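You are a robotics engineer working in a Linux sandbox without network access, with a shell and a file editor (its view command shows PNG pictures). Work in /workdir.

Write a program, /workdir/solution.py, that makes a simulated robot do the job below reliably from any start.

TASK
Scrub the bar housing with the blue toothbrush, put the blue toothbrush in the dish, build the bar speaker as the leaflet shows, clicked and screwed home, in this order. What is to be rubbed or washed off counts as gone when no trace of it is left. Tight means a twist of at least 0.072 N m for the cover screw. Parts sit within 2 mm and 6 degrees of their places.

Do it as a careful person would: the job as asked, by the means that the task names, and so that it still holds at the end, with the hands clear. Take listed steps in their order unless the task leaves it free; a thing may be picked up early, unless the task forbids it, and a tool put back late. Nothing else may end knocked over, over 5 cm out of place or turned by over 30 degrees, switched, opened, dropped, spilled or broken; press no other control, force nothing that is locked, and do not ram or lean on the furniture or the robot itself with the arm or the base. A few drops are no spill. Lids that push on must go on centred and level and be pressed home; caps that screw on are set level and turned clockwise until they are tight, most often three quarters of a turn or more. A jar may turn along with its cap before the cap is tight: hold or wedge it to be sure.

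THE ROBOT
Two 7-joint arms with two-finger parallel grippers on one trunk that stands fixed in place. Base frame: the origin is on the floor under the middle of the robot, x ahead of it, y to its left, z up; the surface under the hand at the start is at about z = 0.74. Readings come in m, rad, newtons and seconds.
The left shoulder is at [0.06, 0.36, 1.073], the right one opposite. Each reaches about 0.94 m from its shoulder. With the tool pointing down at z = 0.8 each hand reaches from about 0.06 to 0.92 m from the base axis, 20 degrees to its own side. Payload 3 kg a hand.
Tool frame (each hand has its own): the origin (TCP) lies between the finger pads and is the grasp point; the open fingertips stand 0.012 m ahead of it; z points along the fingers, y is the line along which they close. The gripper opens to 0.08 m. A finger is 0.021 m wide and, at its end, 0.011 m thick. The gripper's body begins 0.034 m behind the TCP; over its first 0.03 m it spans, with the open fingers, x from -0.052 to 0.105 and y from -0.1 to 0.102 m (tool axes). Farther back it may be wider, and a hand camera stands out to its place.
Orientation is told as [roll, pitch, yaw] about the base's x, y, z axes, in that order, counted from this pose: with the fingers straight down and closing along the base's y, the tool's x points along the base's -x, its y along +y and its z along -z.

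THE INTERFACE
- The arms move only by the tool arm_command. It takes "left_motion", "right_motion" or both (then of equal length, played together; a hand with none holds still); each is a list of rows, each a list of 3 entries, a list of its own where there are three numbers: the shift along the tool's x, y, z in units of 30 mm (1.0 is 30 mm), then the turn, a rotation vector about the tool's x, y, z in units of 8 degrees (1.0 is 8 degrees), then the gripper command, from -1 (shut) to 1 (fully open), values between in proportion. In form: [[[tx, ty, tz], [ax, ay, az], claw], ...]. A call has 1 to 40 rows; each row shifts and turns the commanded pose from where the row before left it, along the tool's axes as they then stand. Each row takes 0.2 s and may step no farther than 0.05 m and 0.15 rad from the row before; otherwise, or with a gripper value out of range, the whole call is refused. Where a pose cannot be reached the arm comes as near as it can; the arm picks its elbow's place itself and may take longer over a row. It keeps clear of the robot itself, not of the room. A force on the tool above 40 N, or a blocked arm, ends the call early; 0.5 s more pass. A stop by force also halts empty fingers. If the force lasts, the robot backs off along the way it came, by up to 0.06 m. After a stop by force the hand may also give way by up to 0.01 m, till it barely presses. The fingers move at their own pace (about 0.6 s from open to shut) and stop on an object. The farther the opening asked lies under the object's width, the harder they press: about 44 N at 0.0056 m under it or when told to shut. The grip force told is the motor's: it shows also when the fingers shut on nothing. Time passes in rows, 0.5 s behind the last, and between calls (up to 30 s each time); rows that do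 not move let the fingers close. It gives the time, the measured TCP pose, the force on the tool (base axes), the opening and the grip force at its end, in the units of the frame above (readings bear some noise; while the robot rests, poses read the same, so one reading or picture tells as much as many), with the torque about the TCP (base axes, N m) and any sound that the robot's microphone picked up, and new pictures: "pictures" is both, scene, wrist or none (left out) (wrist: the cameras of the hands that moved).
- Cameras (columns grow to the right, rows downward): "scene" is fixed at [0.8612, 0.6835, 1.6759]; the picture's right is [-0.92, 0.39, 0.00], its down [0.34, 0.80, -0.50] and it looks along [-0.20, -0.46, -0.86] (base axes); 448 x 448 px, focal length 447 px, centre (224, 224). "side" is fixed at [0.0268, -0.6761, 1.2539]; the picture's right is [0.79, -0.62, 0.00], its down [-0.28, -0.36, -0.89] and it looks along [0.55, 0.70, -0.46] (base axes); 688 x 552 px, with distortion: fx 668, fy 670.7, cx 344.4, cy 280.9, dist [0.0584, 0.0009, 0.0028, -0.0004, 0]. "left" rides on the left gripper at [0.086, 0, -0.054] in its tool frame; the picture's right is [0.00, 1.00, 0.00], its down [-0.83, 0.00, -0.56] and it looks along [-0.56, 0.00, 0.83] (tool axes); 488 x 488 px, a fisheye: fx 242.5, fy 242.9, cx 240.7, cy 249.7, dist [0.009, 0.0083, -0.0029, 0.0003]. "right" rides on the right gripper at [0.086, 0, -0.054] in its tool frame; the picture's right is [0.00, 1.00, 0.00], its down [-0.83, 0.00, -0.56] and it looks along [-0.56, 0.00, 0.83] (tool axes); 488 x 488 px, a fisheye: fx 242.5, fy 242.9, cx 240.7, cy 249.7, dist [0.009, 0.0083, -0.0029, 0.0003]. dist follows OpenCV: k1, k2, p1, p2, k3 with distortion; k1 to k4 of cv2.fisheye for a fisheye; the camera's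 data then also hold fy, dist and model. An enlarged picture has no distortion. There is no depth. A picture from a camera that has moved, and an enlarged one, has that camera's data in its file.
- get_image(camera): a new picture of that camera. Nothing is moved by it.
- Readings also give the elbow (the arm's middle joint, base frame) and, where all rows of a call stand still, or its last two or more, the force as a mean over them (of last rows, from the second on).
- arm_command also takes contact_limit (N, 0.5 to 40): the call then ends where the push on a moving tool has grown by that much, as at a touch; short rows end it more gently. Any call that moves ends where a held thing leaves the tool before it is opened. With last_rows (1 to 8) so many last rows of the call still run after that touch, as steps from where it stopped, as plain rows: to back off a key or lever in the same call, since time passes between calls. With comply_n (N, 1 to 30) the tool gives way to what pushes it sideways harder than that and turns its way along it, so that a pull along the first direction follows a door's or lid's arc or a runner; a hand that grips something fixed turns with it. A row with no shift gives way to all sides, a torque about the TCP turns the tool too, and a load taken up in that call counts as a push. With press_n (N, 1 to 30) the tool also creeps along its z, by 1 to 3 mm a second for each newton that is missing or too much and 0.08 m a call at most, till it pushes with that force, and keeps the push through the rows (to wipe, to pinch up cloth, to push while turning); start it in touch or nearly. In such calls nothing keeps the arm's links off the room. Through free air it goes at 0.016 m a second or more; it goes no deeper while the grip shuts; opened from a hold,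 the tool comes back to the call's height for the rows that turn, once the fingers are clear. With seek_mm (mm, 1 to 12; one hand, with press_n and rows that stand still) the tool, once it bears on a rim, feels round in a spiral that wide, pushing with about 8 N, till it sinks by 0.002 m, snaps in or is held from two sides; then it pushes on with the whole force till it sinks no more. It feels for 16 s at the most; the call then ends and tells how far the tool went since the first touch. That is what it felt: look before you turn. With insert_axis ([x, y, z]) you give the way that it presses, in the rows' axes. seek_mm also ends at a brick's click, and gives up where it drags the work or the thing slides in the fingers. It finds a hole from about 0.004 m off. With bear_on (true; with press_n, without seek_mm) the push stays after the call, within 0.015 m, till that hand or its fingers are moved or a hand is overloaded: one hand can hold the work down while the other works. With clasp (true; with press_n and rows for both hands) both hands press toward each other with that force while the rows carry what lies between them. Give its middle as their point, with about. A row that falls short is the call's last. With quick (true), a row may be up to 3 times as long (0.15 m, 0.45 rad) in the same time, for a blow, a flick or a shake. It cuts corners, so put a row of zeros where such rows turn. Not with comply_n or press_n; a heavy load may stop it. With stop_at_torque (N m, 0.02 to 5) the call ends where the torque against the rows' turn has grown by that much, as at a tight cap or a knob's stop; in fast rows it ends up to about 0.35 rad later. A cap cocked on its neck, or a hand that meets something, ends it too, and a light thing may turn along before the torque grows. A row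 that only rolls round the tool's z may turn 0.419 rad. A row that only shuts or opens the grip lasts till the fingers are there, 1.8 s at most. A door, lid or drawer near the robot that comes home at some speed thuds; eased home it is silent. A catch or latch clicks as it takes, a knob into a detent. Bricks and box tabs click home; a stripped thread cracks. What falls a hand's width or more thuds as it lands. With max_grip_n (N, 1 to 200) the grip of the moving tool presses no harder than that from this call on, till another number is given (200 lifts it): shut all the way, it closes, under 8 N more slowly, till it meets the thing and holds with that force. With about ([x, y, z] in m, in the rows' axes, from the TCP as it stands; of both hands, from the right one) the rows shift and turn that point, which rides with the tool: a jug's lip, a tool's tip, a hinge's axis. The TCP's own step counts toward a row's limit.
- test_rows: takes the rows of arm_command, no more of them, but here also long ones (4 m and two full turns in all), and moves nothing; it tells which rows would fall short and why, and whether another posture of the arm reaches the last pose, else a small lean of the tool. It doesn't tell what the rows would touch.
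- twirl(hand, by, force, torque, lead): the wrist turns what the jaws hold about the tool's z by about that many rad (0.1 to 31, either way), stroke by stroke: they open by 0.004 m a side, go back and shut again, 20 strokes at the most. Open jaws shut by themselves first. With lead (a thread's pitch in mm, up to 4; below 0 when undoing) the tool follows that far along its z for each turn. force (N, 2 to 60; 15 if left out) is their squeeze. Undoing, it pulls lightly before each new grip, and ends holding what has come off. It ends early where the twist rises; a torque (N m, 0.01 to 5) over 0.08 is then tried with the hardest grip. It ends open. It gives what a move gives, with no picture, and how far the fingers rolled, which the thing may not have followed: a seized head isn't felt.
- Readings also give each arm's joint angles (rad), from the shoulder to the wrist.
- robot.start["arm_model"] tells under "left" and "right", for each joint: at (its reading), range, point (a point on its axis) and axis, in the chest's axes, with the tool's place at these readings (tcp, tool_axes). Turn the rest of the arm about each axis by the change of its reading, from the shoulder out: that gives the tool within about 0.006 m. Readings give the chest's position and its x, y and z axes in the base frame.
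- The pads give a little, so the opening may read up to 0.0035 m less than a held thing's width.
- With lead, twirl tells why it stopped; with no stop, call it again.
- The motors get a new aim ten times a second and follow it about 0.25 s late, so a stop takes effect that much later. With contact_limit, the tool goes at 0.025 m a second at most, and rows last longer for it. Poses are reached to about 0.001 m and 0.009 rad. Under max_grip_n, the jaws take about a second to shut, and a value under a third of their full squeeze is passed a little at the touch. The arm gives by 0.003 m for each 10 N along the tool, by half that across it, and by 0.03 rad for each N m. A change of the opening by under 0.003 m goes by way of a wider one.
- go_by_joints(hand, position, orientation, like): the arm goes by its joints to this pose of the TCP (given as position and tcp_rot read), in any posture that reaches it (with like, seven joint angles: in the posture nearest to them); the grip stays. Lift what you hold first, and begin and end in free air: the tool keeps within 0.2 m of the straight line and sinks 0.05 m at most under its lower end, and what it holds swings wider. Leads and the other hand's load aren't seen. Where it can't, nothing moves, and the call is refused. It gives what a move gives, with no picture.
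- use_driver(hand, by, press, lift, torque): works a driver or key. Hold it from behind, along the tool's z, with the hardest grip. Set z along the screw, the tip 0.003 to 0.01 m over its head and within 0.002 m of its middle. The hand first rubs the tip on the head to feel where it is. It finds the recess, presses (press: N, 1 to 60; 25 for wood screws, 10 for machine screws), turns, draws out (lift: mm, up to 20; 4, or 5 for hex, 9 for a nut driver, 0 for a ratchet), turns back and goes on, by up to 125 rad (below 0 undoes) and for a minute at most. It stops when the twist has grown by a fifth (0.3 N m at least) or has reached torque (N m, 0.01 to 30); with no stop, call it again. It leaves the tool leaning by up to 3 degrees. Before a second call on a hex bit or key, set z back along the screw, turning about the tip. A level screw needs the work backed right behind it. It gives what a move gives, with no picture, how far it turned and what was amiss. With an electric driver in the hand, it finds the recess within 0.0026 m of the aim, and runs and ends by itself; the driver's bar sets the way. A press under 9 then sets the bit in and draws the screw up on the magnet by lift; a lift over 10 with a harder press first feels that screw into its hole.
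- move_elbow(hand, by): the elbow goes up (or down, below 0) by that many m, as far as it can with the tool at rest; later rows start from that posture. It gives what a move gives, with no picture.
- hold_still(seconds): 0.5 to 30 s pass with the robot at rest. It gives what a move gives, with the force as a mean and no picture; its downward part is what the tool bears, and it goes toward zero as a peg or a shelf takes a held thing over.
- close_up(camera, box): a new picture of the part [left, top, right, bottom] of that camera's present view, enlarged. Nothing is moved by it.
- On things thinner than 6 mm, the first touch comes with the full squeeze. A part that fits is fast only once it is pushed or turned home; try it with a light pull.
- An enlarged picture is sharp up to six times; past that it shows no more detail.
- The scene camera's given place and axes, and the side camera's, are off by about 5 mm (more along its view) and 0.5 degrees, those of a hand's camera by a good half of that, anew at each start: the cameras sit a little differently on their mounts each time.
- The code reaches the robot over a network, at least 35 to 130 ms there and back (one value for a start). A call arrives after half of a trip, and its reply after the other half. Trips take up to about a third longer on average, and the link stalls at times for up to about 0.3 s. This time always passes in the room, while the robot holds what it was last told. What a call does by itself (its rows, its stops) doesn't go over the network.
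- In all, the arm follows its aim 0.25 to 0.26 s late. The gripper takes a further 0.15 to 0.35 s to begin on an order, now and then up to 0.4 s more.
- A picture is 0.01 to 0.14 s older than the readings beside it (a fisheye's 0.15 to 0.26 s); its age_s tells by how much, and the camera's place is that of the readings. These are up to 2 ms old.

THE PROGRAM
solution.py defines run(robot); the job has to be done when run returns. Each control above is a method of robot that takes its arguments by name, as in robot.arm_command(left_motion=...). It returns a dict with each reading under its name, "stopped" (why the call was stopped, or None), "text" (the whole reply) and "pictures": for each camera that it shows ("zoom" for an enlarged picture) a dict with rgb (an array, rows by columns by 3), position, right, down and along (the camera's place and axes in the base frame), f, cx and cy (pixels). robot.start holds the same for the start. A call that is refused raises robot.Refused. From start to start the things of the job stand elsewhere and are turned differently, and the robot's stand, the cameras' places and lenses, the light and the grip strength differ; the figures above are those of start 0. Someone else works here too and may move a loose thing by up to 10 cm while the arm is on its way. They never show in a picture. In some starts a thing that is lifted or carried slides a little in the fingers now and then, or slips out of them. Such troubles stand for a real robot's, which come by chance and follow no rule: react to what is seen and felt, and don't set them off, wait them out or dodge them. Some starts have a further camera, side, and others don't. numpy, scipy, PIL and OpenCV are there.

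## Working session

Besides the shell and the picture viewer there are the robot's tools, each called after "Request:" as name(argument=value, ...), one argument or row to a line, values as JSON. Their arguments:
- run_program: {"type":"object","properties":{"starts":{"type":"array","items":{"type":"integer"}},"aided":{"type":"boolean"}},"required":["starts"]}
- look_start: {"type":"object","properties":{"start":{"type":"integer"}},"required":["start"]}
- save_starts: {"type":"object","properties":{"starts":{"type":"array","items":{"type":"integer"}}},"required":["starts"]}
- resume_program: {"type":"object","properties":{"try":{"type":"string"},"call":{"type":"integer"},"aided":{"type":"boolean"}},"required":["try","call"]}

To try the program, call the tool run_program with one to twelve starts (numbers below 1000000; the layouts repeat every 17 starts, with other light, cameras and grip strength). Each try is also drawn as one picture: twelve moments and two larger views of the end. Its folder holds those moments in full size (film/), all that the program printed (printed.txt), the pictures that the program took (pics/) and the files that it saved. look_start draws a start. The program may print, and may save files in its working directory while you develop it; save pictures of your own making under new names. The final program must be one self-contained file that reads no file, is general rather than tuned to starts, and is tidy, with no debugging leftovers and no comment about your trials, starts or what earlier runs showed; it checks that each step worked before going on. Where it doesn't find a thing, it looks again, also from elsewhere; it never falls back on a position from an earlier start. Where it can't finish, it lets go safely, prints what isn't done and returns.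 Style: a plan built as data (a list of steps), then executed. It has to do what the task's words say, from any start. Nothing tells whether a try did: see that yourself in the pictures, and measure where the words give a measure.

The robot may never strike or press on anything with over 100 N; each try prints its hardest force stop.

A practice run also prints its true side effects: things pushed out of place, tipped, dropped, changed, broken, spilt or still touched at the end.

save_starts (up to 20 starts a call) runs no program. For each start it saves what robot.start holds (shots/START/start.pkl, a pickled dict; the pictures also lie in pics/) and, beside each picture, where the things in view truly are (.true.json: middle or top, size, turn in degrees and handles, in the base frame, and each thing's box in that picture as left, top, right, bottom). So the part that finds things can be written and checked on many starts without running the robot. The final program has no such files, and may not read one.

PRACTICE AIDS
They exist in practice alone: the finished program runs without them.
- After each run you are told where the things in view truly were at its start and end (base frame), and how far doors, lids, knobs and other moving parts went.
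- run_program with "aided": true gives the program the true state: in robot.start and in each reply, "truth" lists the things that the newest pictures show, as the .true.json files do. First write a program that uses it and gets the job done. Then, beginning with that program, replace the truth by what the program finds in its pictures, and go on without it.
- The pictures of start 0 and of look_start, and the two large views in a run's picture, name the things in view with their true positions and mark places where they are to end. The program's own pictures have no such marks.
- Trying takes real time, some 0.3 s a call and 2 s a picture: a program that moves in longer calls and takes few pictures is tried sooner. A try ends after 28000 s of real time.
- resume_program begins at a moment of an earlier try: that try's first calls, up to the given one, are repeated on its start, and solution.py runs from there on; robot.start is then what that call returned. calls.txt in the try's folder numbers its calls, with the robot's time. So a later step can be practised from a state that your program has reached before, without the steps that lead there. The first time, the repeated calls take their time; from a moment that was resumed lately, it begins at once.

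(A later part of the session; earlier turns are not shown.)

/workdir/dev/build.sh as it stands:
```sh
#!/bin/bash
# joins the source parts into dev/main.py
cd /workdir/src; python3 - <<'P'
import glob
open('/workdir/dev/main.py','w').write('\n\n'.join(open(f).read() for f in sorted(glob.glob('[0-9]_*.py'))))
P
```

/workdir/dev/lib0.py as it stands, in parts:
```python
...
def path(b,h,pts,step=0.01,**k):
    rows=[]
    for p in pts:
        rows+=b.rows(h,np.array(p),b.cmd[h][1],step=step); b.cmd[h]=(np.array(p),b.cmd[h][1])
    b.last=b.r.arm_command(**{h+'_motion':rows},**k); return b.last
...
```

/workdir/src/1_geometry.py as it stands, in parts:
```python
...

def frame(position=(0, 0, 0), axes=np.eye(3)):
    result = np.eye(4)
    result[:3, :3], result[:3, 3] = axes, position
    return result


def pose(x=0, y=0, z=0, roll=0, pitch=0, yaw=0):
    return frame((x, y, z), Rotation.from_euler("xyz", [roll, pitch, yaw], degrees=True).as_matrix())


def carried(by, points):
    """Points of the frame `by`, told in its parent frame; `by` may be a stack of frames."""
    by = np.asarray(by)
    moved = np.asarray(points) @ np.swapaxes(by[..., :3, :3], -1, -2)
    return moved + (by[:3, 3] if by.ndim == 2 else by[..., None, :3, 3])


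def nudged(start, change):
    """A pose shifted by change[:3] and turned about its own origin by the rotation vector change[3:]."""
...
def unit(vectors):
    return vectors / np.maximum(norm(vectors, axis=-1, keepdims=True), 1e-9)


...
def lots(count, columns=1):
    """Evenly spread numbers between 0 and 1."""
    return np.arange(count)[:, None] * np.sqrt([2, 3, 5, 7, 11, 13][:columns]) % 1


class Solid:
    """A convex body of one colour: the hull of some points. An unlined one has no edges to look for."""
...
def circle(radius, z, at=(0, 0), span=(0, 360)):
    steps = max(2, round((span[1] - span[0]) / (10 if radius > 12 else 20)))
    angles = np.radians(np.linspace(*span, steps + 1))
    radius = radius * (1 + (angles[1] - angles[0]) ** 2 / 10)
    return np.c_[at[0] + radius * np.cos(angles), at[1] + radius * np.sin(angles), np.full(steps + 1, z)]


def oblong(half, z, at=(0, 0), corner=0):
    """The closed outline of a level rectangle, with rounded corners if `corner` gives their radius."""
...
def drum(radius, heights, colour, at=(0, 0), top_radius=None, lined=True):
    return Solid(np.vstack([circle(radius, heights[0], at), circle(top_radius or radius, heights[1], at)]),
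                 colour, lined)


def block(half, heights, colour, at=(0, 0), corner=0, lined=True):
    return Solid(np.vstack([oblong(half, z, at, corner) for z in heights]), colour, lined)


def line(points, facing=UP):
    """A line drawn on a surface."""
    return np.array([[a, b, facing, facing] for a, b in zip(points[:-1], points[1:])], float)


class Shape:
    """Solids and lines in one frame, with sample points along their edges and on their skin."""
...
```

View /tmp/a.png

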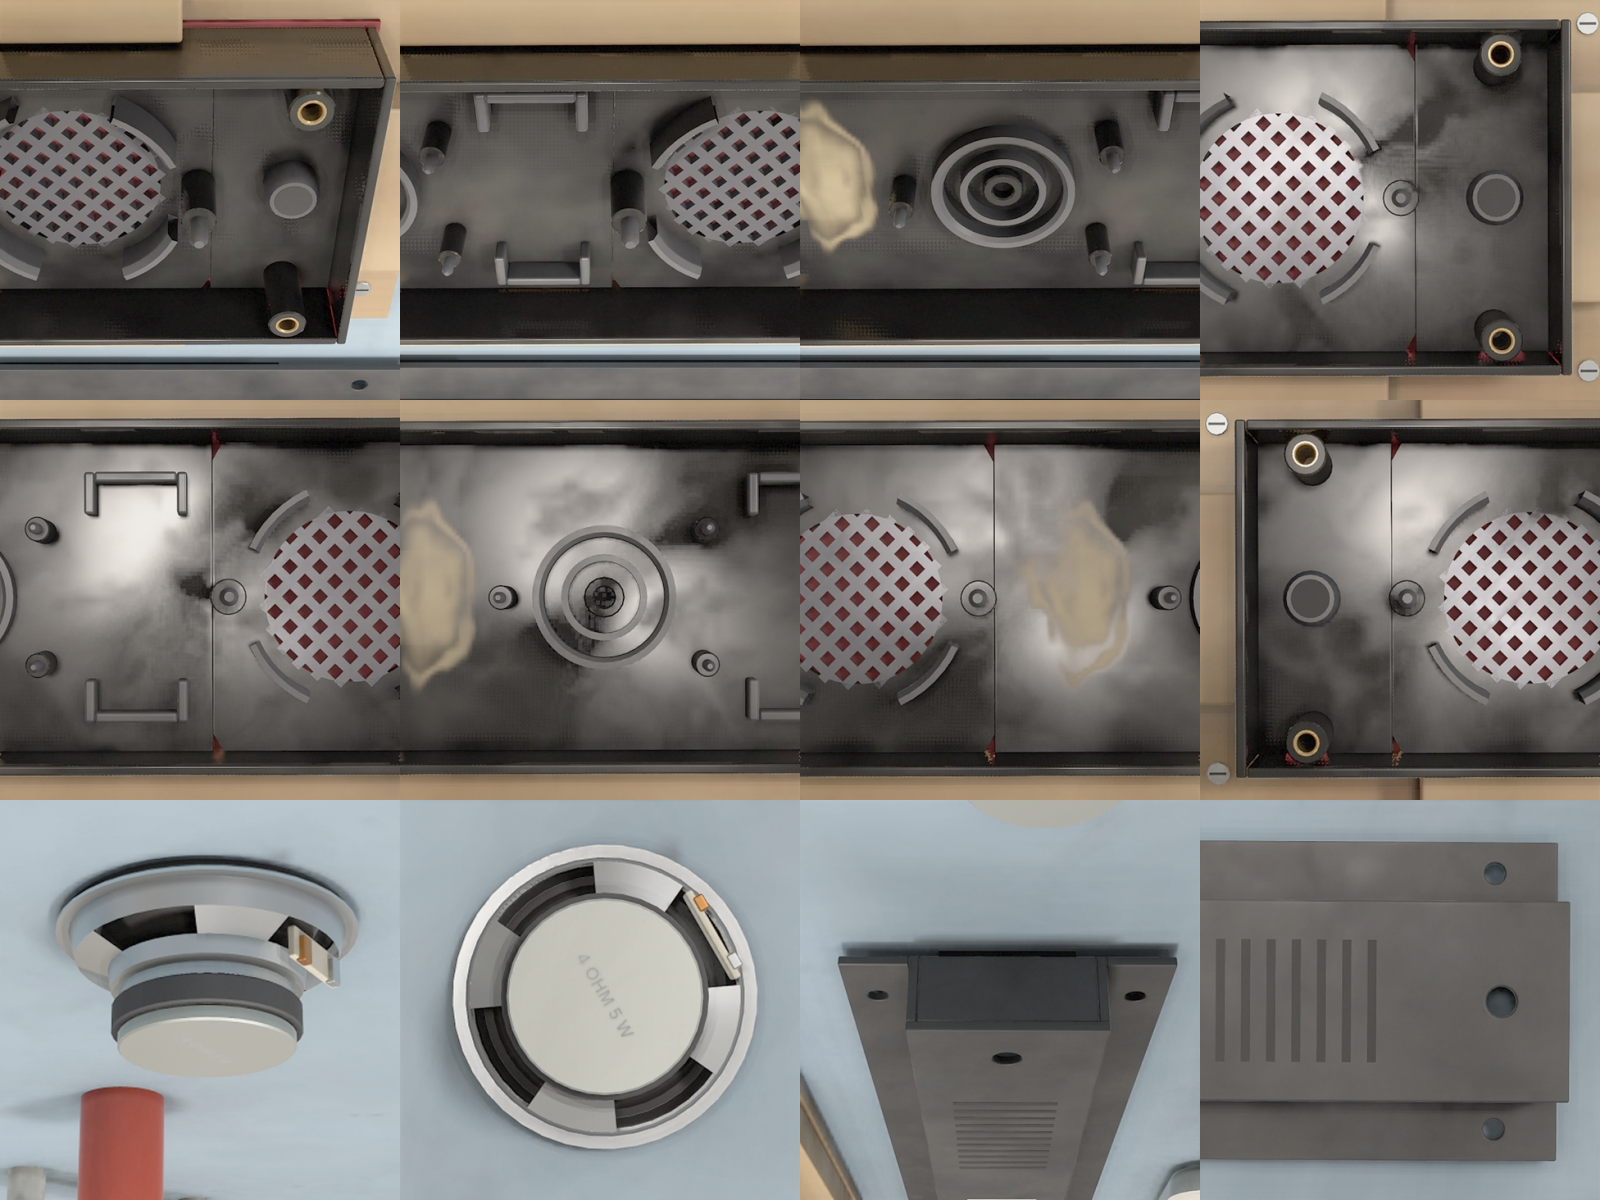

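```bash
cd /workdir/src
cat > 4_vision.py <<'E'
# ---------------------------------------------------------------------------------------------------------------------
# Seeing

def sample(image, pixels):
    """The image's values at these pixels."""
    rows = pixels.reshape(-1, pixels.shape[-2], 2).astype(np.float32)
    values = cv2.remap(image, rows, None, cv2.INTER_LINEAR, borderMode=cv2.BORDER_REPLICATE)
    return values.reshape(pixels.shape[:-1] + image.shape[2:])


def blurred(image, sigma):
    return cv2.GaussianBlur(image, (0, 0), sigma)


def tints(rgb):
    """Red and blue against green, and brightness, as logarithms."""
    red, green, blue = np.moveaxis(np.log(rgb + 8), -1, 0)
    return np.stack([red - green, blue - green, (red + green + blue) / 3], -1)


def likeness(tint, colour):
    """How well tints, told against the mat's, suit a colour: from 0 to 1."""
    low, high = np.array(COLOURS[colour], np.float32).T
    beyond = np.maximum(np.maximum(low - tint, tint - high), 0) / np.float32([0.04, 0.04, 0.15])
    return np.exp(-(beyond ** 2).sum(-1))


@dataclass
class Eye:
    """A hand's camera: where it sits on the tool, and the tint that the table's mat has in its pictures."""
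    mount: np.ndarray
    mat: np.ndarray = None


class View:
    """An enlarged picture, with the pose and the opening of the hand that took it."""

    def __init__(self, picture, eye, tool, opening):
        self.eye, self.tool, self.hand = eye, tool, hand_bodies(tool, opening)
        self.rgb = picture["rgb"].astype(np.float32)
        self.focal, self.centre = picture["f"], np.array([picture["cx"], picture["cy"]]) - 0.5
        self.size = np.array(self.rgb.shape[1::-1])
        self.maps = {}

    @property
    def camera(self):
        return self.tool @ self.eye.mount

    def project(self, points):
        """The pixels of the points, and the picture's scale there in pixels per mm."""
        local = carried(inv(self.camera), points)
        scale = self.focal / np.maximum(local[..., 2], 1)
        return local[..., :2] * scale[..., None] + self.centre, scale

    def shows(self, points, others=()):
        """Which points are in the picture, not hidden by the hand or by the other bodies."""
        pixels = self.project(points)[0]
        seen = ((pixels > 3) & (pixels < self.size - 4)).all(1)
        for body in [*self.hand, *others]:
            if seen.any():
                seen[seen] = ~body.hides(points[seen], self.camera[:3, 3])
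        return seen

    @cached_property
    def tint(self):
        return tints(blurred(self.rgb, 1.0)) - self.eye.mat

    @cached_property
    def slopes(self):
        """Per pixel: the squared colour gradient, in units of a faint edge, as a vector of twice its angle."""
        smooth = blurred(self.rgb, 1.1)
        across, down = np.gradient(smooth, axis=1), np.gradient(smooth, axis=0)
        slopes = np.stack([(across ** 2 - down ** 2).sum(2), 2 * (across * down).sum(2)], -1)
        slopes /= blurred(smooth.mean(2), 2)[..., None] + 30
        return slopes / (12 * np.quantile(norm(slopes, axis=2), 0.35) + 0.03)

    def edge_map(self, sigma):
        sigma = round(max(sigma, 1))
        if sigma not in self.maps:
            size = norm(self.slopes, axis=2, keepdims=True)
            self.maps[sigma] = blurred(self.slopes / (size + 2 * np.sqrt(size) + 1e-6), sigma) * max(sigma / 2, 1)
        return self.maps[sigma]

    def colour_map(self, colour):
        if colour not in self.maps:
            self.maps[colour] = likeness(self.tint, colour)
        return self.maps[colour]

    def outline(self, body, others, spacing=5):
        """The body's edge samples that this view shows: points, directions, and lengths in pixels."""
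        points, directions, left, right, lengths, crease, lot = body.shape.edges
        to_eye = carried(inv(body.pose), self.camera[:3, 3]) - points
        front, back = (to_eye * left).sum(1) > 0, (to_eye * right).sum(1) > 0
        placed = carried(body.pose, points)
        pixels, scale = self.project(placed)
        lengths = lengths * scale * norm(np.cross(unit(to_eye), directions), axis=1)
        kept = np.flatnonzero(((front != back) | (front & crease)) & (lot < lengths / spacing))
        kept = kept[self.shows(placed[kept], [body, *others])]
        return points[kept], directions[kept], np.maximum(lengths[kept], spacing)

    def crossings(self, points, directions):
        """Pixels and scale of edge samples, and the direction across the edge in the picture."""
        pixels, scale = self.project(points)
        along = unit(self.project(points + 0.1 * directions)[0] - pixels)
        return pixels, scale, along[:, ::-1] * (1, -1)

    def nearest_edges(self, pixels, across, window):
        """The offset of the likeliest edge across each sample, in pixels, and its strength from 0 to 1."""
        steps = np.arange(-np.ceil(2.5 * window) - 1, np.ceil(2.5 * window) + 2)
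        slopes = sample(self.slopes, pixels[:, None] + across[:, None] * steps[:, None])
        profile = np.sqrt(np.maximum((slopes * doubled(across)[:, None]).sum(-1), 0))
        before, here, after = profile[:, :-2], profile[:, 1:-1], profile[:, 2:]
        strength = here ** 2 / (here ** 2 + here + 1) * ((here >= before) & (here >= after))
        offsets = steps[1:-1] + (after - before) / np.maximum(4 * here - 2 * before - 2 * after, 1e-6)
        best = np.arange(len(pixels)), (strength * np.exp(-(steps[1:-1] / window) ** 2 / 2)).argmax(1)
        return np.where(strength[best] > 0, offsets[best], 0), strength[best]

    def colour_match(self, body, poses, others):
        """Per pose, the summed likeness of the skin samples that this view shows; and how many those are."""
        points, normals, owner = body.shape.skin
        placed = carried(body.pose, points)
        facing = (unit(self.camera[:3, 3] - placed) * (normals @ body.pose[:3, :3].T)).sum(1)
        kept = np.flatnonzero(facing > np.maximum(lots(len(points), 4)[:, 3], 0.2))
        kept = kept[self.shows(placed[kept], [body, *others])]
        colours = np.array([solid.colour or "" for solid in body.shape.solids])[owner[kept]]
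        total = np.zeros(len(poses))
        for colour in set(colours) - {""}:
            pixels = self.project(carried(poses, points[kept[colours == colour]]))[0]
            total += sample(self.colour_map(colour), pixels).sum(1)
        return total, (colours != "").sum()


def doubled(directions):
    x, y = directions.T
    return np.c_[x * x - y * y, 2 * x * y]


@dataclass
class Guess:
    """Where a body may be: near its pose, shifted along and turned about the axes of `pivot` by about `spread`."""
    body: Body
    spread: tuple
    pivot: np.ndarray = None

    def __post_init__(self):
        self.spread = np.array(self.spread, float)
        if self.pivot is None:
            self.pivot = frame(self.body.middle)

    def poses(self, changes):
        return self.pivot @ nudged(np.eye(4), changes) @ inv(self.pivot) @ self.body.pose


@dataclass
class Fit:
    """A measured body; `edges` and `colour` tell from 0 to 1 how well the pictures bear it out."""
    body: Body
    edges: float = 0.0
    colour: float = 0.0
    seen: float = 0.0

    @property
    def quality(self):
        return self.edges * (0.3 + 0.7 * self.colour)

    @property
    def good(self):
        return self.seen > 60 and self.quality > self.body.kind.least


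def scan(guess, views, others, count=600):
    """Try many poses within twice the guess's spread; returns the best one's score and change."""
    travel = guess.spread * np.r_[1, 1, 1, [np.radians(guess.body.shape.radius)] * 3]
    blur = max(np.prod(1 + 3 * travel) / count, 1) ** (1 / max((travel > 0.5).sum(), 1)) * 0.6
    changes = ((lots(count, 6) + 0.5) % 1 * 4 - 2) * guess.spread
    poses = guess.poses(changes)
    edges, colours, lengths, skin = np.zeros(count), np.zeros(count), 1e-6, 1e-6
    for view in views:
        scale = view.project(guess.body.middle)[1]
        points, directions, weights = view.outline(guess.body, others, max(4, guess.body.shape.radius * scale / 10))
        if len(points):
            across = view.crossings(carried(guess.body.pose, points), directions @ guess.body.pose[:3, :3].T)[2]
            found = sample(view.edge_map(blur * scale), view.project(carried(poses, points))[0])
            edges, lengths = edges + (found * doubled(across)).sum(-1) @ weights, lengths + weights.sum()
            total, samples = view.colour_match(guess.body, poses, others)
            colours, skin = colours + total, skin + samples
    scores = edges / lengths + 0.5 * colours / skin
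    return scores.max(), changes[scores.argmax()], blur


def refine(guess, views, others, change=np.zeros(6), window=1.0, eye=None):
    """Draw the body's edges onto the pictures' edges. With `eye`, that camera's mount is corrected as well."""
    spreads = np.r_[guess.spread, MOUNT_SPREAD if eye else np.zeros(6)] + 1e-4
    state, mount = np.r_[change, np.zeros(6)], eye and eye.mount
    for step, share in enumerate([1, 1, 0.7, 0.5, 0.35, 0.25, 0.25]):
        body = replace(guess.body, pose=guess.poses(state[:6]))
        if step in (0, 3):
            outlines = [(view, *view.outline(body, others)) for view in views]
        rows = [edge_equations(view, body, guess.pivot, *outline, window * share)
                for view, *outline in outlines if len(outline[0])]
        if not rows:
            return Fit(body)
        jacobian, misses, strengths, lengths, blurs = map(np.concatenate, zip(*rows))
        delta = np.zeros(12)
        for _ in range(4):
            left = misses - jacobian @ delta
            weights = strengths * lengths / 40 / blurs ** 2 / (1 + (left / np.maximum(blurs, window * share / 2)) ** 2)
            delta = np.linalg.solve((jacobian.T * weights) @ jacobian + np.diag(spreads ** -2),
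                                    (jacobian.T * weights) @ misses - state / spreads ** 2)
        state = state + delta
        if eye:
            eye.mount = mount @ nudged(np.eye(4), state[6:])
    body = replace(guess.body, pose=guess.poses(state[:6]))
    support = strengths * np.exp(-((misses - jacobian @ delta) / blurs) ** 2 / 8)
    totals, samples = zip(*[view.colour_match(body, body.pose[None], others) for view in views])
    return Fit(body, support @ lengths / lengths.sum(), sum(totals)[0] / max(sum(samples), 1), lengths.sum())


def edge_equations(view, body, pivot, points, directions, lengths, window):
    """How far each edge sample misses its edge, in mm, and how changes of the body and the camera alter that."""
    points = carried(body.pose, points)
    pixels, scale, across = view.crossings(points, directions @ body.pose[:3, :3].T)
    offsets, strengths = view.nearest_edges(pixels, across, max(window * np.median(scale), 1.2))
    camera = view.camera
    pull = np.c_[across, -((pixels - view.centre) * across).sum(1) / view.focal] @ camera[:3, :3].T
    columns = []
    for about, sign in ((pivot, 1), (camera, -1)):
        local = sign * pull @ about[:3, :3]
        columns += [local, np.radians(np.cross(carried(inv(about), points), local))]
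    return np.hstack(columns), offsets / scale, strengths, lengths, np.hypot(0.5 / scale, 0.15)


def measure(guesses, views, others, tries=2):
    """The best fit among the likeliest of some guesses."""
    fits = [Fit(guesses[0].body)]
    scans = sorted(((scan(guess, views, others), guess) for guess in guesses), key=lambda entry: -entry[0][0])
    for (_, change, blur), guess in scans[:tries]:
        fits.append(refine(guess, views, others, change, 1.5 * blur))
    return max(fits, key=lambda fit: fit.quality)
E
cat > 2_things.py <<'E'
# ---------------------------------------------------------------------------------------------------------------------
# The things. Each stands upright on z = 0 of its frame, turned as it belongs in the housing, whose length is along y.

# Ranges of red and blue against green and of brightness, as logarithms, with the mat's own taken off.
COLOURS = {}


@dataclass(eq=False)
class Kind:
    name: str
    shape: Shape
    least: float = 0.3


@dataclass(eq=False)
class Body:
    kind: Kind
    pose: np.ndarray

    @property
    def shape(self):
        return self.kind.shape

    @property
    def middle(self):
        return carried(self.pose, self.shape.middle)

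    def hides(self, points, eye):
        back = inv(self.pose)
        return self.shape.hides(carried(back, points), carried(back, eye))


PALM = Kind("palm", Shape(block((22, 103), (-112, -34), None), block((12, 16), (-80, -42), None, at=(-39, 0))))
FINGER = Kind("finger", Shape(
    block((9, 6), (-5.5, 12), None, at=(0, 6)),
    Solid([(x, y, z) for x in (-10.5, 10.5) for y, z in [(0, -5.5), (13, -5.5), (25, -21), (25, -34), (4, -34)]])))
MOUNT = frame((86, 0, -54), np.array([[0, 1, 0], [-0.8268, 0, -0.5625], [-0.5625, 0, 0.8268]]).T)
MOUNT_SPREAD = (2, 2, 2, 0.3, 0.3, 0.3)


def hand_bodies(tool, opening):
    return [Body(PALM, tool), *(Body(FINGER, tool @ pose(yaw=yaw) @ pose(y=opening / 2)) for yaw in (0, 180))]
E
cat > /workdir/dev/vt.py <<'E'
"""vision tools for development"""
import sys,glob,pickle,time; sys.path.insert(0,'/workdir/dev')
from main import *
import main
from scipy.optimize import least_squares
np.set_printoptions(precision=2,suppress=True,linewidth=170)
def load(f): return pickle.load(open(f,'rb'))
CAL={'left':([-0.4,1,-1.2],[-2.1,-1.4,-0.5],[0.71,0.76,0.04]),'right':([0.9,-0.6,2.1],[1.7,0.9,-2.1],[1.78,-0.53,0.38])}
def camera_of(p):
    u,_,v=np.linalg.svd(np.array([p['right'],p['down'],p['along']]).T); return frame(p['position']*1000,u@v)
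def old(f,hand=None,cal=True,opening=80,mat=None):
    """a view from an earlier experiment on start 0"""
    p=load(f if f.endswith('.pkl') else '/workdir/runs/%s_start0/%s.pkl'%tuple(f.split('/')))
    hand=hand or p.get('hand') or ('left' if 'left' in f else 'right'); C=camera_of(p); m=MOUNT
    if cal:
        t,r,b=map(np.array,CAL[hand]); C=frame(b)@C; m=MOUNT@nudged(np.eye(4),np.r_[t,np.degrees(r/1000)]); p['cx']+=.5; p['cy']+=.5
    if 'open' in p: opening=p['open'][hand]*1000
    v=View(p,Eye(m,np.float32([-.2,.12,4.9]) if mat is None else mat),C@inv(MOUNT),opening); v.name=f[-14:]; v.raw=p
    return v
def draw(v,bodies,others=(),px=None,gamma=.6,crop=None,spacing=6):
    k=(px or 488)/488; o=np.zeros(2); im=v.rgb
    if crop:
        c,s=v.project(bodies[0].middle); h=crop*s; o=c-h; k=(px or 488)/2/h
    im=cv2.warpAffine(im,np.array([[k,0,-o[0]*k],[0,k,-o[1]*k]]),(px or 488,)*2,flags=cv2.INTER_CUBIC)
    im=(255*(np.clip(im[...,::-1],0,255)/255.)**gamma).astype(np.uint8).copy()
    for n,b in enumerate(bodies):
        P=v.outline(b,[*others,*[x for x in bodies if x is not b]],spacing/k)[0]
        if len(P):
            for u in (v.project(carried(b.pose,P))[0]-o)*k: cv2.circle(im,tuple((u*16).astype(int)),12,[(0,255,0),(255,0,255),(0,255,255)][n%3],-1,cv2.LINE_AA,4)
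    cv2.putText(im,getattr(v,'name',''),(2,12),0,0.45,(0,255,255)); return im
def sheet(ims,nc,out='/tmp/a.png'):
    h=max(i.shape[0] for i in ims); w=max(i.shape[1] for i in ims); nc=min(nc,len(ims))
    S=np.zeros((h*((len(ims)+nc-1)//nc),w*nc,3),np.uint8)
    for k,i in enumerate(ims): S[h*(k//nc):h*(k//nc)+i.shape[0],w*(k%nc):w*(k%nc)+i.shape[1]]=i
    cv2.imwrite(out,S)
def xyz(T): return np.r_[T[:3,3]-[0,0,TABLE],Rotation.from_matrix(T[:3,:3]).as_euler('xyz',degrees=True)]
def dims(make,d,groups,free=None,win=1.0,spread=(2,2,.01,.01,.01,2),sig=1.5):
    """fit dimensions d (dict) of the shape make(**d); groups = [(pose, views[, spread])]"""
    d=dict(d); d0=dict(d); free=free or list(d); groups=[list(g) for g in groups]
    for share in (1,1,.7,.5,.35,.3):
        S=make(**d); K=Kind('x',S); rows=[]; J=[]
        alts=[make(**{**d,k:d[k]+.02}) for k in free]
        def pts(shape,idx):
            e=np.vstack([s.edges for s in shape.solids if s.lined]+shape.lines); return e
        # move samples with the nearest corner of the base shape
        def nodes(s): return np.vstack([np.array(x.src) for x in s.solids]+[l[:,:2].reshape(-1,3) for l in s.lines])
        N0=nodes(S); D=[(nodes(a)-N0)/.02 for a in alts]
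        E=np.vstack([s.edges for s in S.solids if s.lined]+S.lines); cnt=np.ceil(norm(E[:,1]-E[:,0],axis=1)/1.2).astype(int); ei=np.repeat(np.arange(len(E)),cnt)
        own=np.concatenate([[i]*len(s.edges) for i,s in enumerate(S.solids) if s.lined]+[[len(S.solids)+i]*len(l) for i,l in enumerate(S.lines)])
        nown=np.concatenate([[i]*len(s.src) for i,s in enumerate(S.solids)]+[[len(S.solids)+i]*2*len(l) for i,l in enumerate(S.lines)])
        from scipy.spatial import cKDTree
        tr=cKDTree(np.c_[N0,nown*1e3]); ia=tr.query(np.c_[E[:,0],own*1e3])[1]; ib=tr.query(np.c_[E[:,1],own*1e3])[1]; ts=cKDTree(S.edges[0])
        for gi,g in enumerate(groups):
            b=Body(K,g[0])
            for v in g[1]:
                P,Dd,L=v.outline(b,[])
                if not len(P): continue
                j,m,s,L,bl=edge_equations(v,b,frame(b.middle),P,Dd,L,win*share)
                e=ei[ts.query(P)[1]]; t=(norm(P-E[e,0],axis=1)/norm(E[e,1]-E[e,0],axis=1))[:,None]
                jd=np.stack([(((1-t)*x[ia[e]]+t*x[ib[e]])@b.pose[:3,:3].T*j[:,:3]).sum(1) for x in D],1)
                jj=np.zeros((len(P),6*len(groups))); jj[:,6*gi:6*gi+6]=j[:,:6]; rows.append((np.c_[jd,jj],m,s,L,bl))
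        J,m,s,L,bl=map(np.concatenate,zip(*rows)); sp=np.r_[[sig]*len(free),np.concatenate([g[2] if len(g)>2 else spread for g in groups])]; x=np.zeros(J.shape[1])
        for _ in range(6):
            w=s*L/40/bl**2/(1+((m-J@x)/np.maximum(bl,win*share/2))**2); A=(J.T*w)@J+np.diag(sp**-2.); x=np.linalg.solve(A,(J.T*w)@m)
        for k,dx in zip(free,x): d[k]+=dx
        for gi,g in enumerate(groups):
            c=frame(Body(K,g[0]).middle); g[0]=c@nudged(np.eye(4),x[len(free)+6*gi:][:6])@inv(c)@g[0]
    sd=np.sqrt(np.diag(inv(A)))
    print(', '.join('%s=%.2f(%.2f)'%(k,d[k],e) for k,e in zip(free,sd)),'| support %.2f'%((s*np.exp(-((m-J@x)/bl)**2/8))@L/L.sum()),*[xyz(g[0]) for g in groups])
    K=Kind('x',make(**d)); return [(Body(K,g[0]),g[1]) for g in groups]
_init=Solid.__init__
def _i(self,points,*a,**k): _init(self,points,*a,**k); self.src=np.array(points,float)
Solid.__init__=_i
def show(res,px=400,nc=4,**k): sheet([draw(v,[b],px=px,**k) for b,vs in res for v in vs],nc)
E
/workdir/dev/build.sh; cd /workdir; cat > /tmp/t.py <<'E'
import sys; sys.path.insert(0,'/workdir/dev')
from vt import *
def housing(wx=48,wy=200,wall=2.4,top=38,fl=12.5,pr=5,ps=30.3,pp=2.4,pt=39.5,p1=82,p2=154,ri=30.5,ro=32.9,rt=24,a0=25,a1=62,sr=6.7,sb=7.8,st=21.8,s2=5.7,br=3.3,bs=25.5,bp=1.6,bt=31,bx=19,by=29,cx=32.5,cy=12,cw=2.4,ct=20,cc=56,cl=23,bo=5.5,bz=35.5,b1=3,b2=2.1,ix=38.5,iy=181,r1=19.5,r2=17.2,r3=11.5,r4=9.7,rz=17):
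    P=[block((wx-.1,wy-.1),(9,fl),'dark',lined=False)]
    for s in (-1,1):
        P+=[block((wall/2,wy),(9,top),'dark',at=(s*(wx-wall/2),0)),block((wx,wall/2),(9,top),'dark',at=(0,s*(wy-wall/2)))]
        for y in (p1,p2): P+=[drum(pr,(fl-1,ps),'dark',(0,s*y)),drum(pp,(ps,pt),'dark',(0,s*y))]
        P+=[drum(sb,(fl,st),'dark',(0,s*iy),sr),line(circle(s2,st,(0,s*iy)))]
        for t in (-1,1):
            P+=[drum(bo,(fl-1,bz),'dark',(t*ix,s*iy)),line(circle(b1,bz,(t*ix,s*iy))),line(circle(b2,bz,(t*ix,s*iy)))]
            for u in (-1,1):
                arcs=[circle(r,rt,span=(a0,a1))*(t,u,1)+(0,s*118,0) for r in (ri,ro)]
                P+=[line(np.vstack([arcs[0],arcs[1][::-1],arcs[0][:1]]))]
            P+=[block(((cx+cw-cl)/2,cw/2),(fl-1,ct),'dark',(s*(cx+cw+cl)/2,cc+t*(cy+cw/2)))]
        P+=[block((cw/2,cy),(fl-1,ct),'dark',(s*(cx+cw/2),cc))]
    for at in ((0,-by),(bx,by),(-bx,by)): P+=[drum(br,(fl-1,bs),'dark',at),drum(bp,(bs,bt),'dark',at)]
    P+=[line(circle(r,rz)) for r in (r1,r2,r3,r4)]
    return Shape(*P)
import inspect
d={k:v.default for k,v in inspect.signature(housing).parameters.items()}
d['r3']=11.0;d['r4']=9.3
vs=[old('011/'+n) for n in 'ho0 ho1 ho2 ht0 ht1 ht2 ht3 ht4'.split()]+[old('010/c_%s%d%d'%(h,i,j)) for h in ('left','right') for i in range(4) for j in (0,1)]
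t=time.time()
r=dims(housing,d,[(pose(515,70,TABLE),vs)],win=1.2); print(time.time()-t)
sheet([draw(v,[r[0][0]],px=530) for v in vs[:5]+[vs[13]]],3)
E
python3 /tmp/t.py
```

```text
wx=47.81(0.01), wy=199.67(0.02), wall=2.38(0.02), top=35.01(0.03), fl=7.89(1.50), pr=4.91(0.04), ps=30.84(0.13), pp=2.45(0.04), pt=38.89(0.18), p1=81.76(0.07), p2=153.90(0.05), ri=31.11(0.03), ro=33.00(0.03), rt=24.41(0.06), a0=24.93(0.15), a1=65.10(0.18), sr=6.70(0.03), sb=7.44(0.30), st=22.49(0.10), s2=5.44(0.03), br=3.28(0.05), bs=25.64(0.18), bp=1.56(0.08), bt=31.23(0.28), bx=18.98(0.08), by=28.83(0.05), cx=32.92(0.06), cy=12.04(0.06), cw=2.48(0.06), ct=21.00(0.08), cc=55.97(0.05), cl=23.69(0.15), bo=5.46(0.02), bz=35.04(0.07), b1=2.63(0.03), b2=2.63(0.03), ix=38.51(0.03), iy=180.97(0.02), r1=18.76(0.07), r2=17.29(0.06), r3=10.44(0.08), r4=10.44(0.08), rz=18.05(0.10) | support 0.60 [515.1   70.21   0.01  -0.13   0.    -0.02]
12.999104261398315
```

View /tmp/a.png

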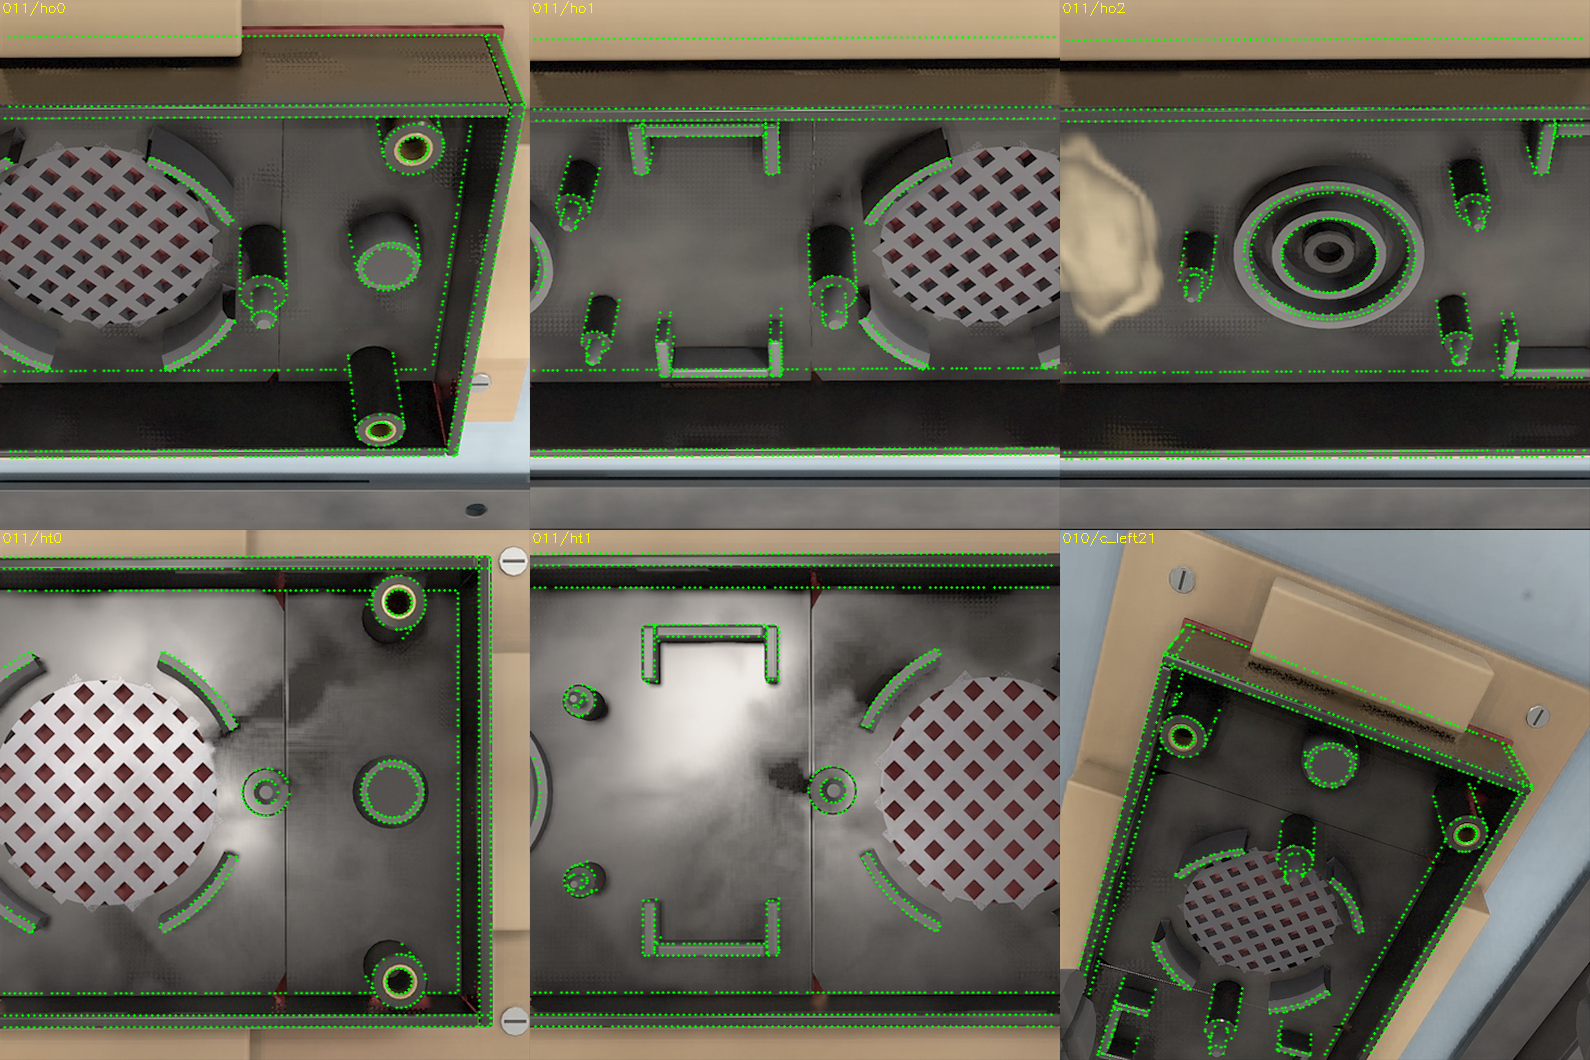

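```bash
cd /workdir
cat > /tmp/t.py <<'E'
import sys; sys.path.insert(0,'/workdir/dev')
from vt import *
import inspect
def D(f): return {k:v.default for k,v in inspect.signature(f).parameters.items()}
def h2(b1=3.1,b2=2.3,bz=35.05,r1=20.7,r2=18.6,r3=12.5,r4=10.4,r5=5.5,r6=3,rz=18,fl=12.4,sb=7.6,gz=12.5):
    P=[block((47.7,199.6),(9,fl),'dark',lined=False),line(oblong((45.4,197.3),fl))]
    for s in (-1,1):
        P+=[block((1.2,199.7),(9,35),'dark',at=(s*46.6,0),lined=False),block((47.8,1.2),(9,35),'dark',at=(0,s*198.5),lined=False),drum(sb,(12.4,22.5),'dark',(0,s*181),6.7)]
        for t in (-1,1): P+=[drum(5.5,(11,bz),'dark',(t*38.5,s*181)),line(circle(b1,bz,(t*38.5,s*181))),line(circle(b2,bz,(t*38.5,s*181)))]
    P+=[line(circle(r,rz)) for r in (r1,r2,r3,r4,r5,r6)]
    return Shape(*P)
vs=[old('011/'+n) for n in 'ho0 ho1 ho2 ht0 ht1 ht2 ht3 ht4'.split()]
dims(h2,D(h2),[(pose(515.1,70.2,TABLE),vs,[.01]*6)],win=.4)
R=[]
def tube(r=11.5,h=31,b=8): return Shape(drum(r,(0,h),'red'),line(circle(b,h)))
def foot(r=9,z0=5,z1=15,s=4,rt=8.8): return Shape(drum(r,(z0,z1),'grey',top_radius=rt),drum(s,(0,z0),'grey'))
def screw(r=4.5,z0=9.5,z1=13.7,s=2.5,rt=4.2): return Shape(drum(r,(z0,z1),'grey',top_radius=rt),drum(s,(0,z0),'grey'))
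def plug(a=11,b=6,z0=6,z1=19.5,la=7,lb=4,ta=6,tb=1.8): return Shape(block((a,b),(z0,z1),'blue'),block((la,lb),(z1,z1+.2),'white'),block((ta,tb),(0,z0),'blue'))
def clamp(a=8,b=43,z0=12.5,z1=21.7,r=6,y=36): return Shape(block((a,b),(z0,z1),'white'),*[drum(r,(0,z0),'white',(0,s*y)) for s in (-1,1)])
def bat(a=32,b=11,h=18,c=3,e=2): return Shape(Solid(np.vstack([oblong((a-i,b-i),z,corner=c-i*.8) for i,z in ((e,0),(e*.3,e*.3),(0,e),(0,h-e),(e*.3,h-e*.3),(e,h))]),'purple'))
def gas(R=29,r=23.5,h=5): return Shape(drum(R,(0,h),'grey'),line(circle(r,h)))
def drv(R=29.1,z0=1.5,z1=3,rb=26,rm=18,m0=15,m1=22,rp=16.75,p1=25.8,q=17): return Shape(drum(R,(z0,z1),'white'),drum(rb,(z1,13),'g',top_radius=q+2,lined=False),line(circle(rb,z1)),drum(rm,(m0,m1),'dark'),drum(rp,(m1,p1),'white'))
for f,n,T,sp in ((tube,'tube',pose(628.4,512.1,TABLE),None),(foot,'foot',pose(481.9,-374.4,TABLE),None),(screw,'scr',pose(530.2,-408.6,TABLE),None),(plug,'plug',pose(614.1,-159.9,TABLE,yaw=46.7),None),(clamp,'cl',pose(423.5,150.9,TABLE,yaw=-3.4),None),(bat,'bat',pose(554,-242,TABLE,yaw=72.2),None),(gas,'gas',pose(480.2,369.2,TABLE+9.6),(2,2,2,.01,.01,.01)),(drv,'drv',pose(666.6,408.4,TABLE),None)):
    vs=[old('011/'+n+k) for k in ('_t','_s')]
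    print(n,end=' '); R+=dims(f,D(f),[(T,vs,sp or (2,2,.01,.01,.01,2))],win=.7)
sheet([draw(v,[b],px=400,crop=b.shape.radius*1.25,spacing=9) for b,vs in R for v in vs],4)
E
python3 /tmp/t.py
```

```text
b1=2.65(0.07), b2=2.65(0.07), bz=34.64(0.13), r1=20.77(0.04), r2=18.68(0.05), r3=12.41(0.08), r4=10.52(0.09), r5=5.31(0.14), r6=3.47(0.16), rz=19.02(0.09), fl=12.62(0.07), sb=7.40(0.44), gz=12.50(1.50) | support 0.55 [515.11  70.19  -0.     0.    -0.01   0.  ]
tube r=11.46(0.03), h=30.92(0.07), b=8.44(0.05) | support 0.83 [628.37 512.1   -0.    -0.    -0.     1.78]
foot r=9.01(0.16), z0=5.33(0.18), z1=14.14(0.11), s=3.19(0.26), rt=8.97(0.05) | support 0.67 [ 481.89 -374.4     0.      0.     -0.      0.99]
scr r=3.94(0.17), z0=9.78(0.23), z1=13.70(0.20), s=2.38(0.12), rt=4.00(0.09) | support 0.72 [ 530.56 -408.93   -0.     -0.      0.     -0.03]
plug a=10.95(0.05), b=5.93(0.05), z0=6.04(0.20), z1=19.35(0.13), la=6.96(0.08), lb=3.90(0.06), ta=6.00(1.50), tb=1.78(0.16) | support 0.81 [ 614.02 -159.95   -0.     -0.      0.     46.71]
cl a=7.88(0.04), b=42.96(0.11), z0=13.86(0.09), z1=21.76(0.07), r=6.09(0.10), y=36.08(0.11) | support 0.75 [423.5  150.84  -0.    -0.    -0.    -3.41]
bat a=31.30(0.06), b=10.67(0.04), h=17.90(0.08), c=3.87(0.25), e=-0.01(0.04) | support 0.69 [ 554.04 -241.99   -0.      0.      0.     72.33]
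gas R=28.97(0.03), r=23.53(0.03), h=5.00(0.13) | support 0.71 [480.16 369.25   9.84  -0.    -0.    -0.  ]
drv R=29.00(0.03), z0=2.27(0.08), z1=3.09(0.06), rb=25.89(0.04), rm=17.97(0.04), m0=15.67(0.10), m1=22.79(0.07), rp=16.70(0.04), p1=25.77(0.08), q=17.00(1.50) | support 0.79 [666.64 408.37   0.     0.    -0.    -0.07]
```

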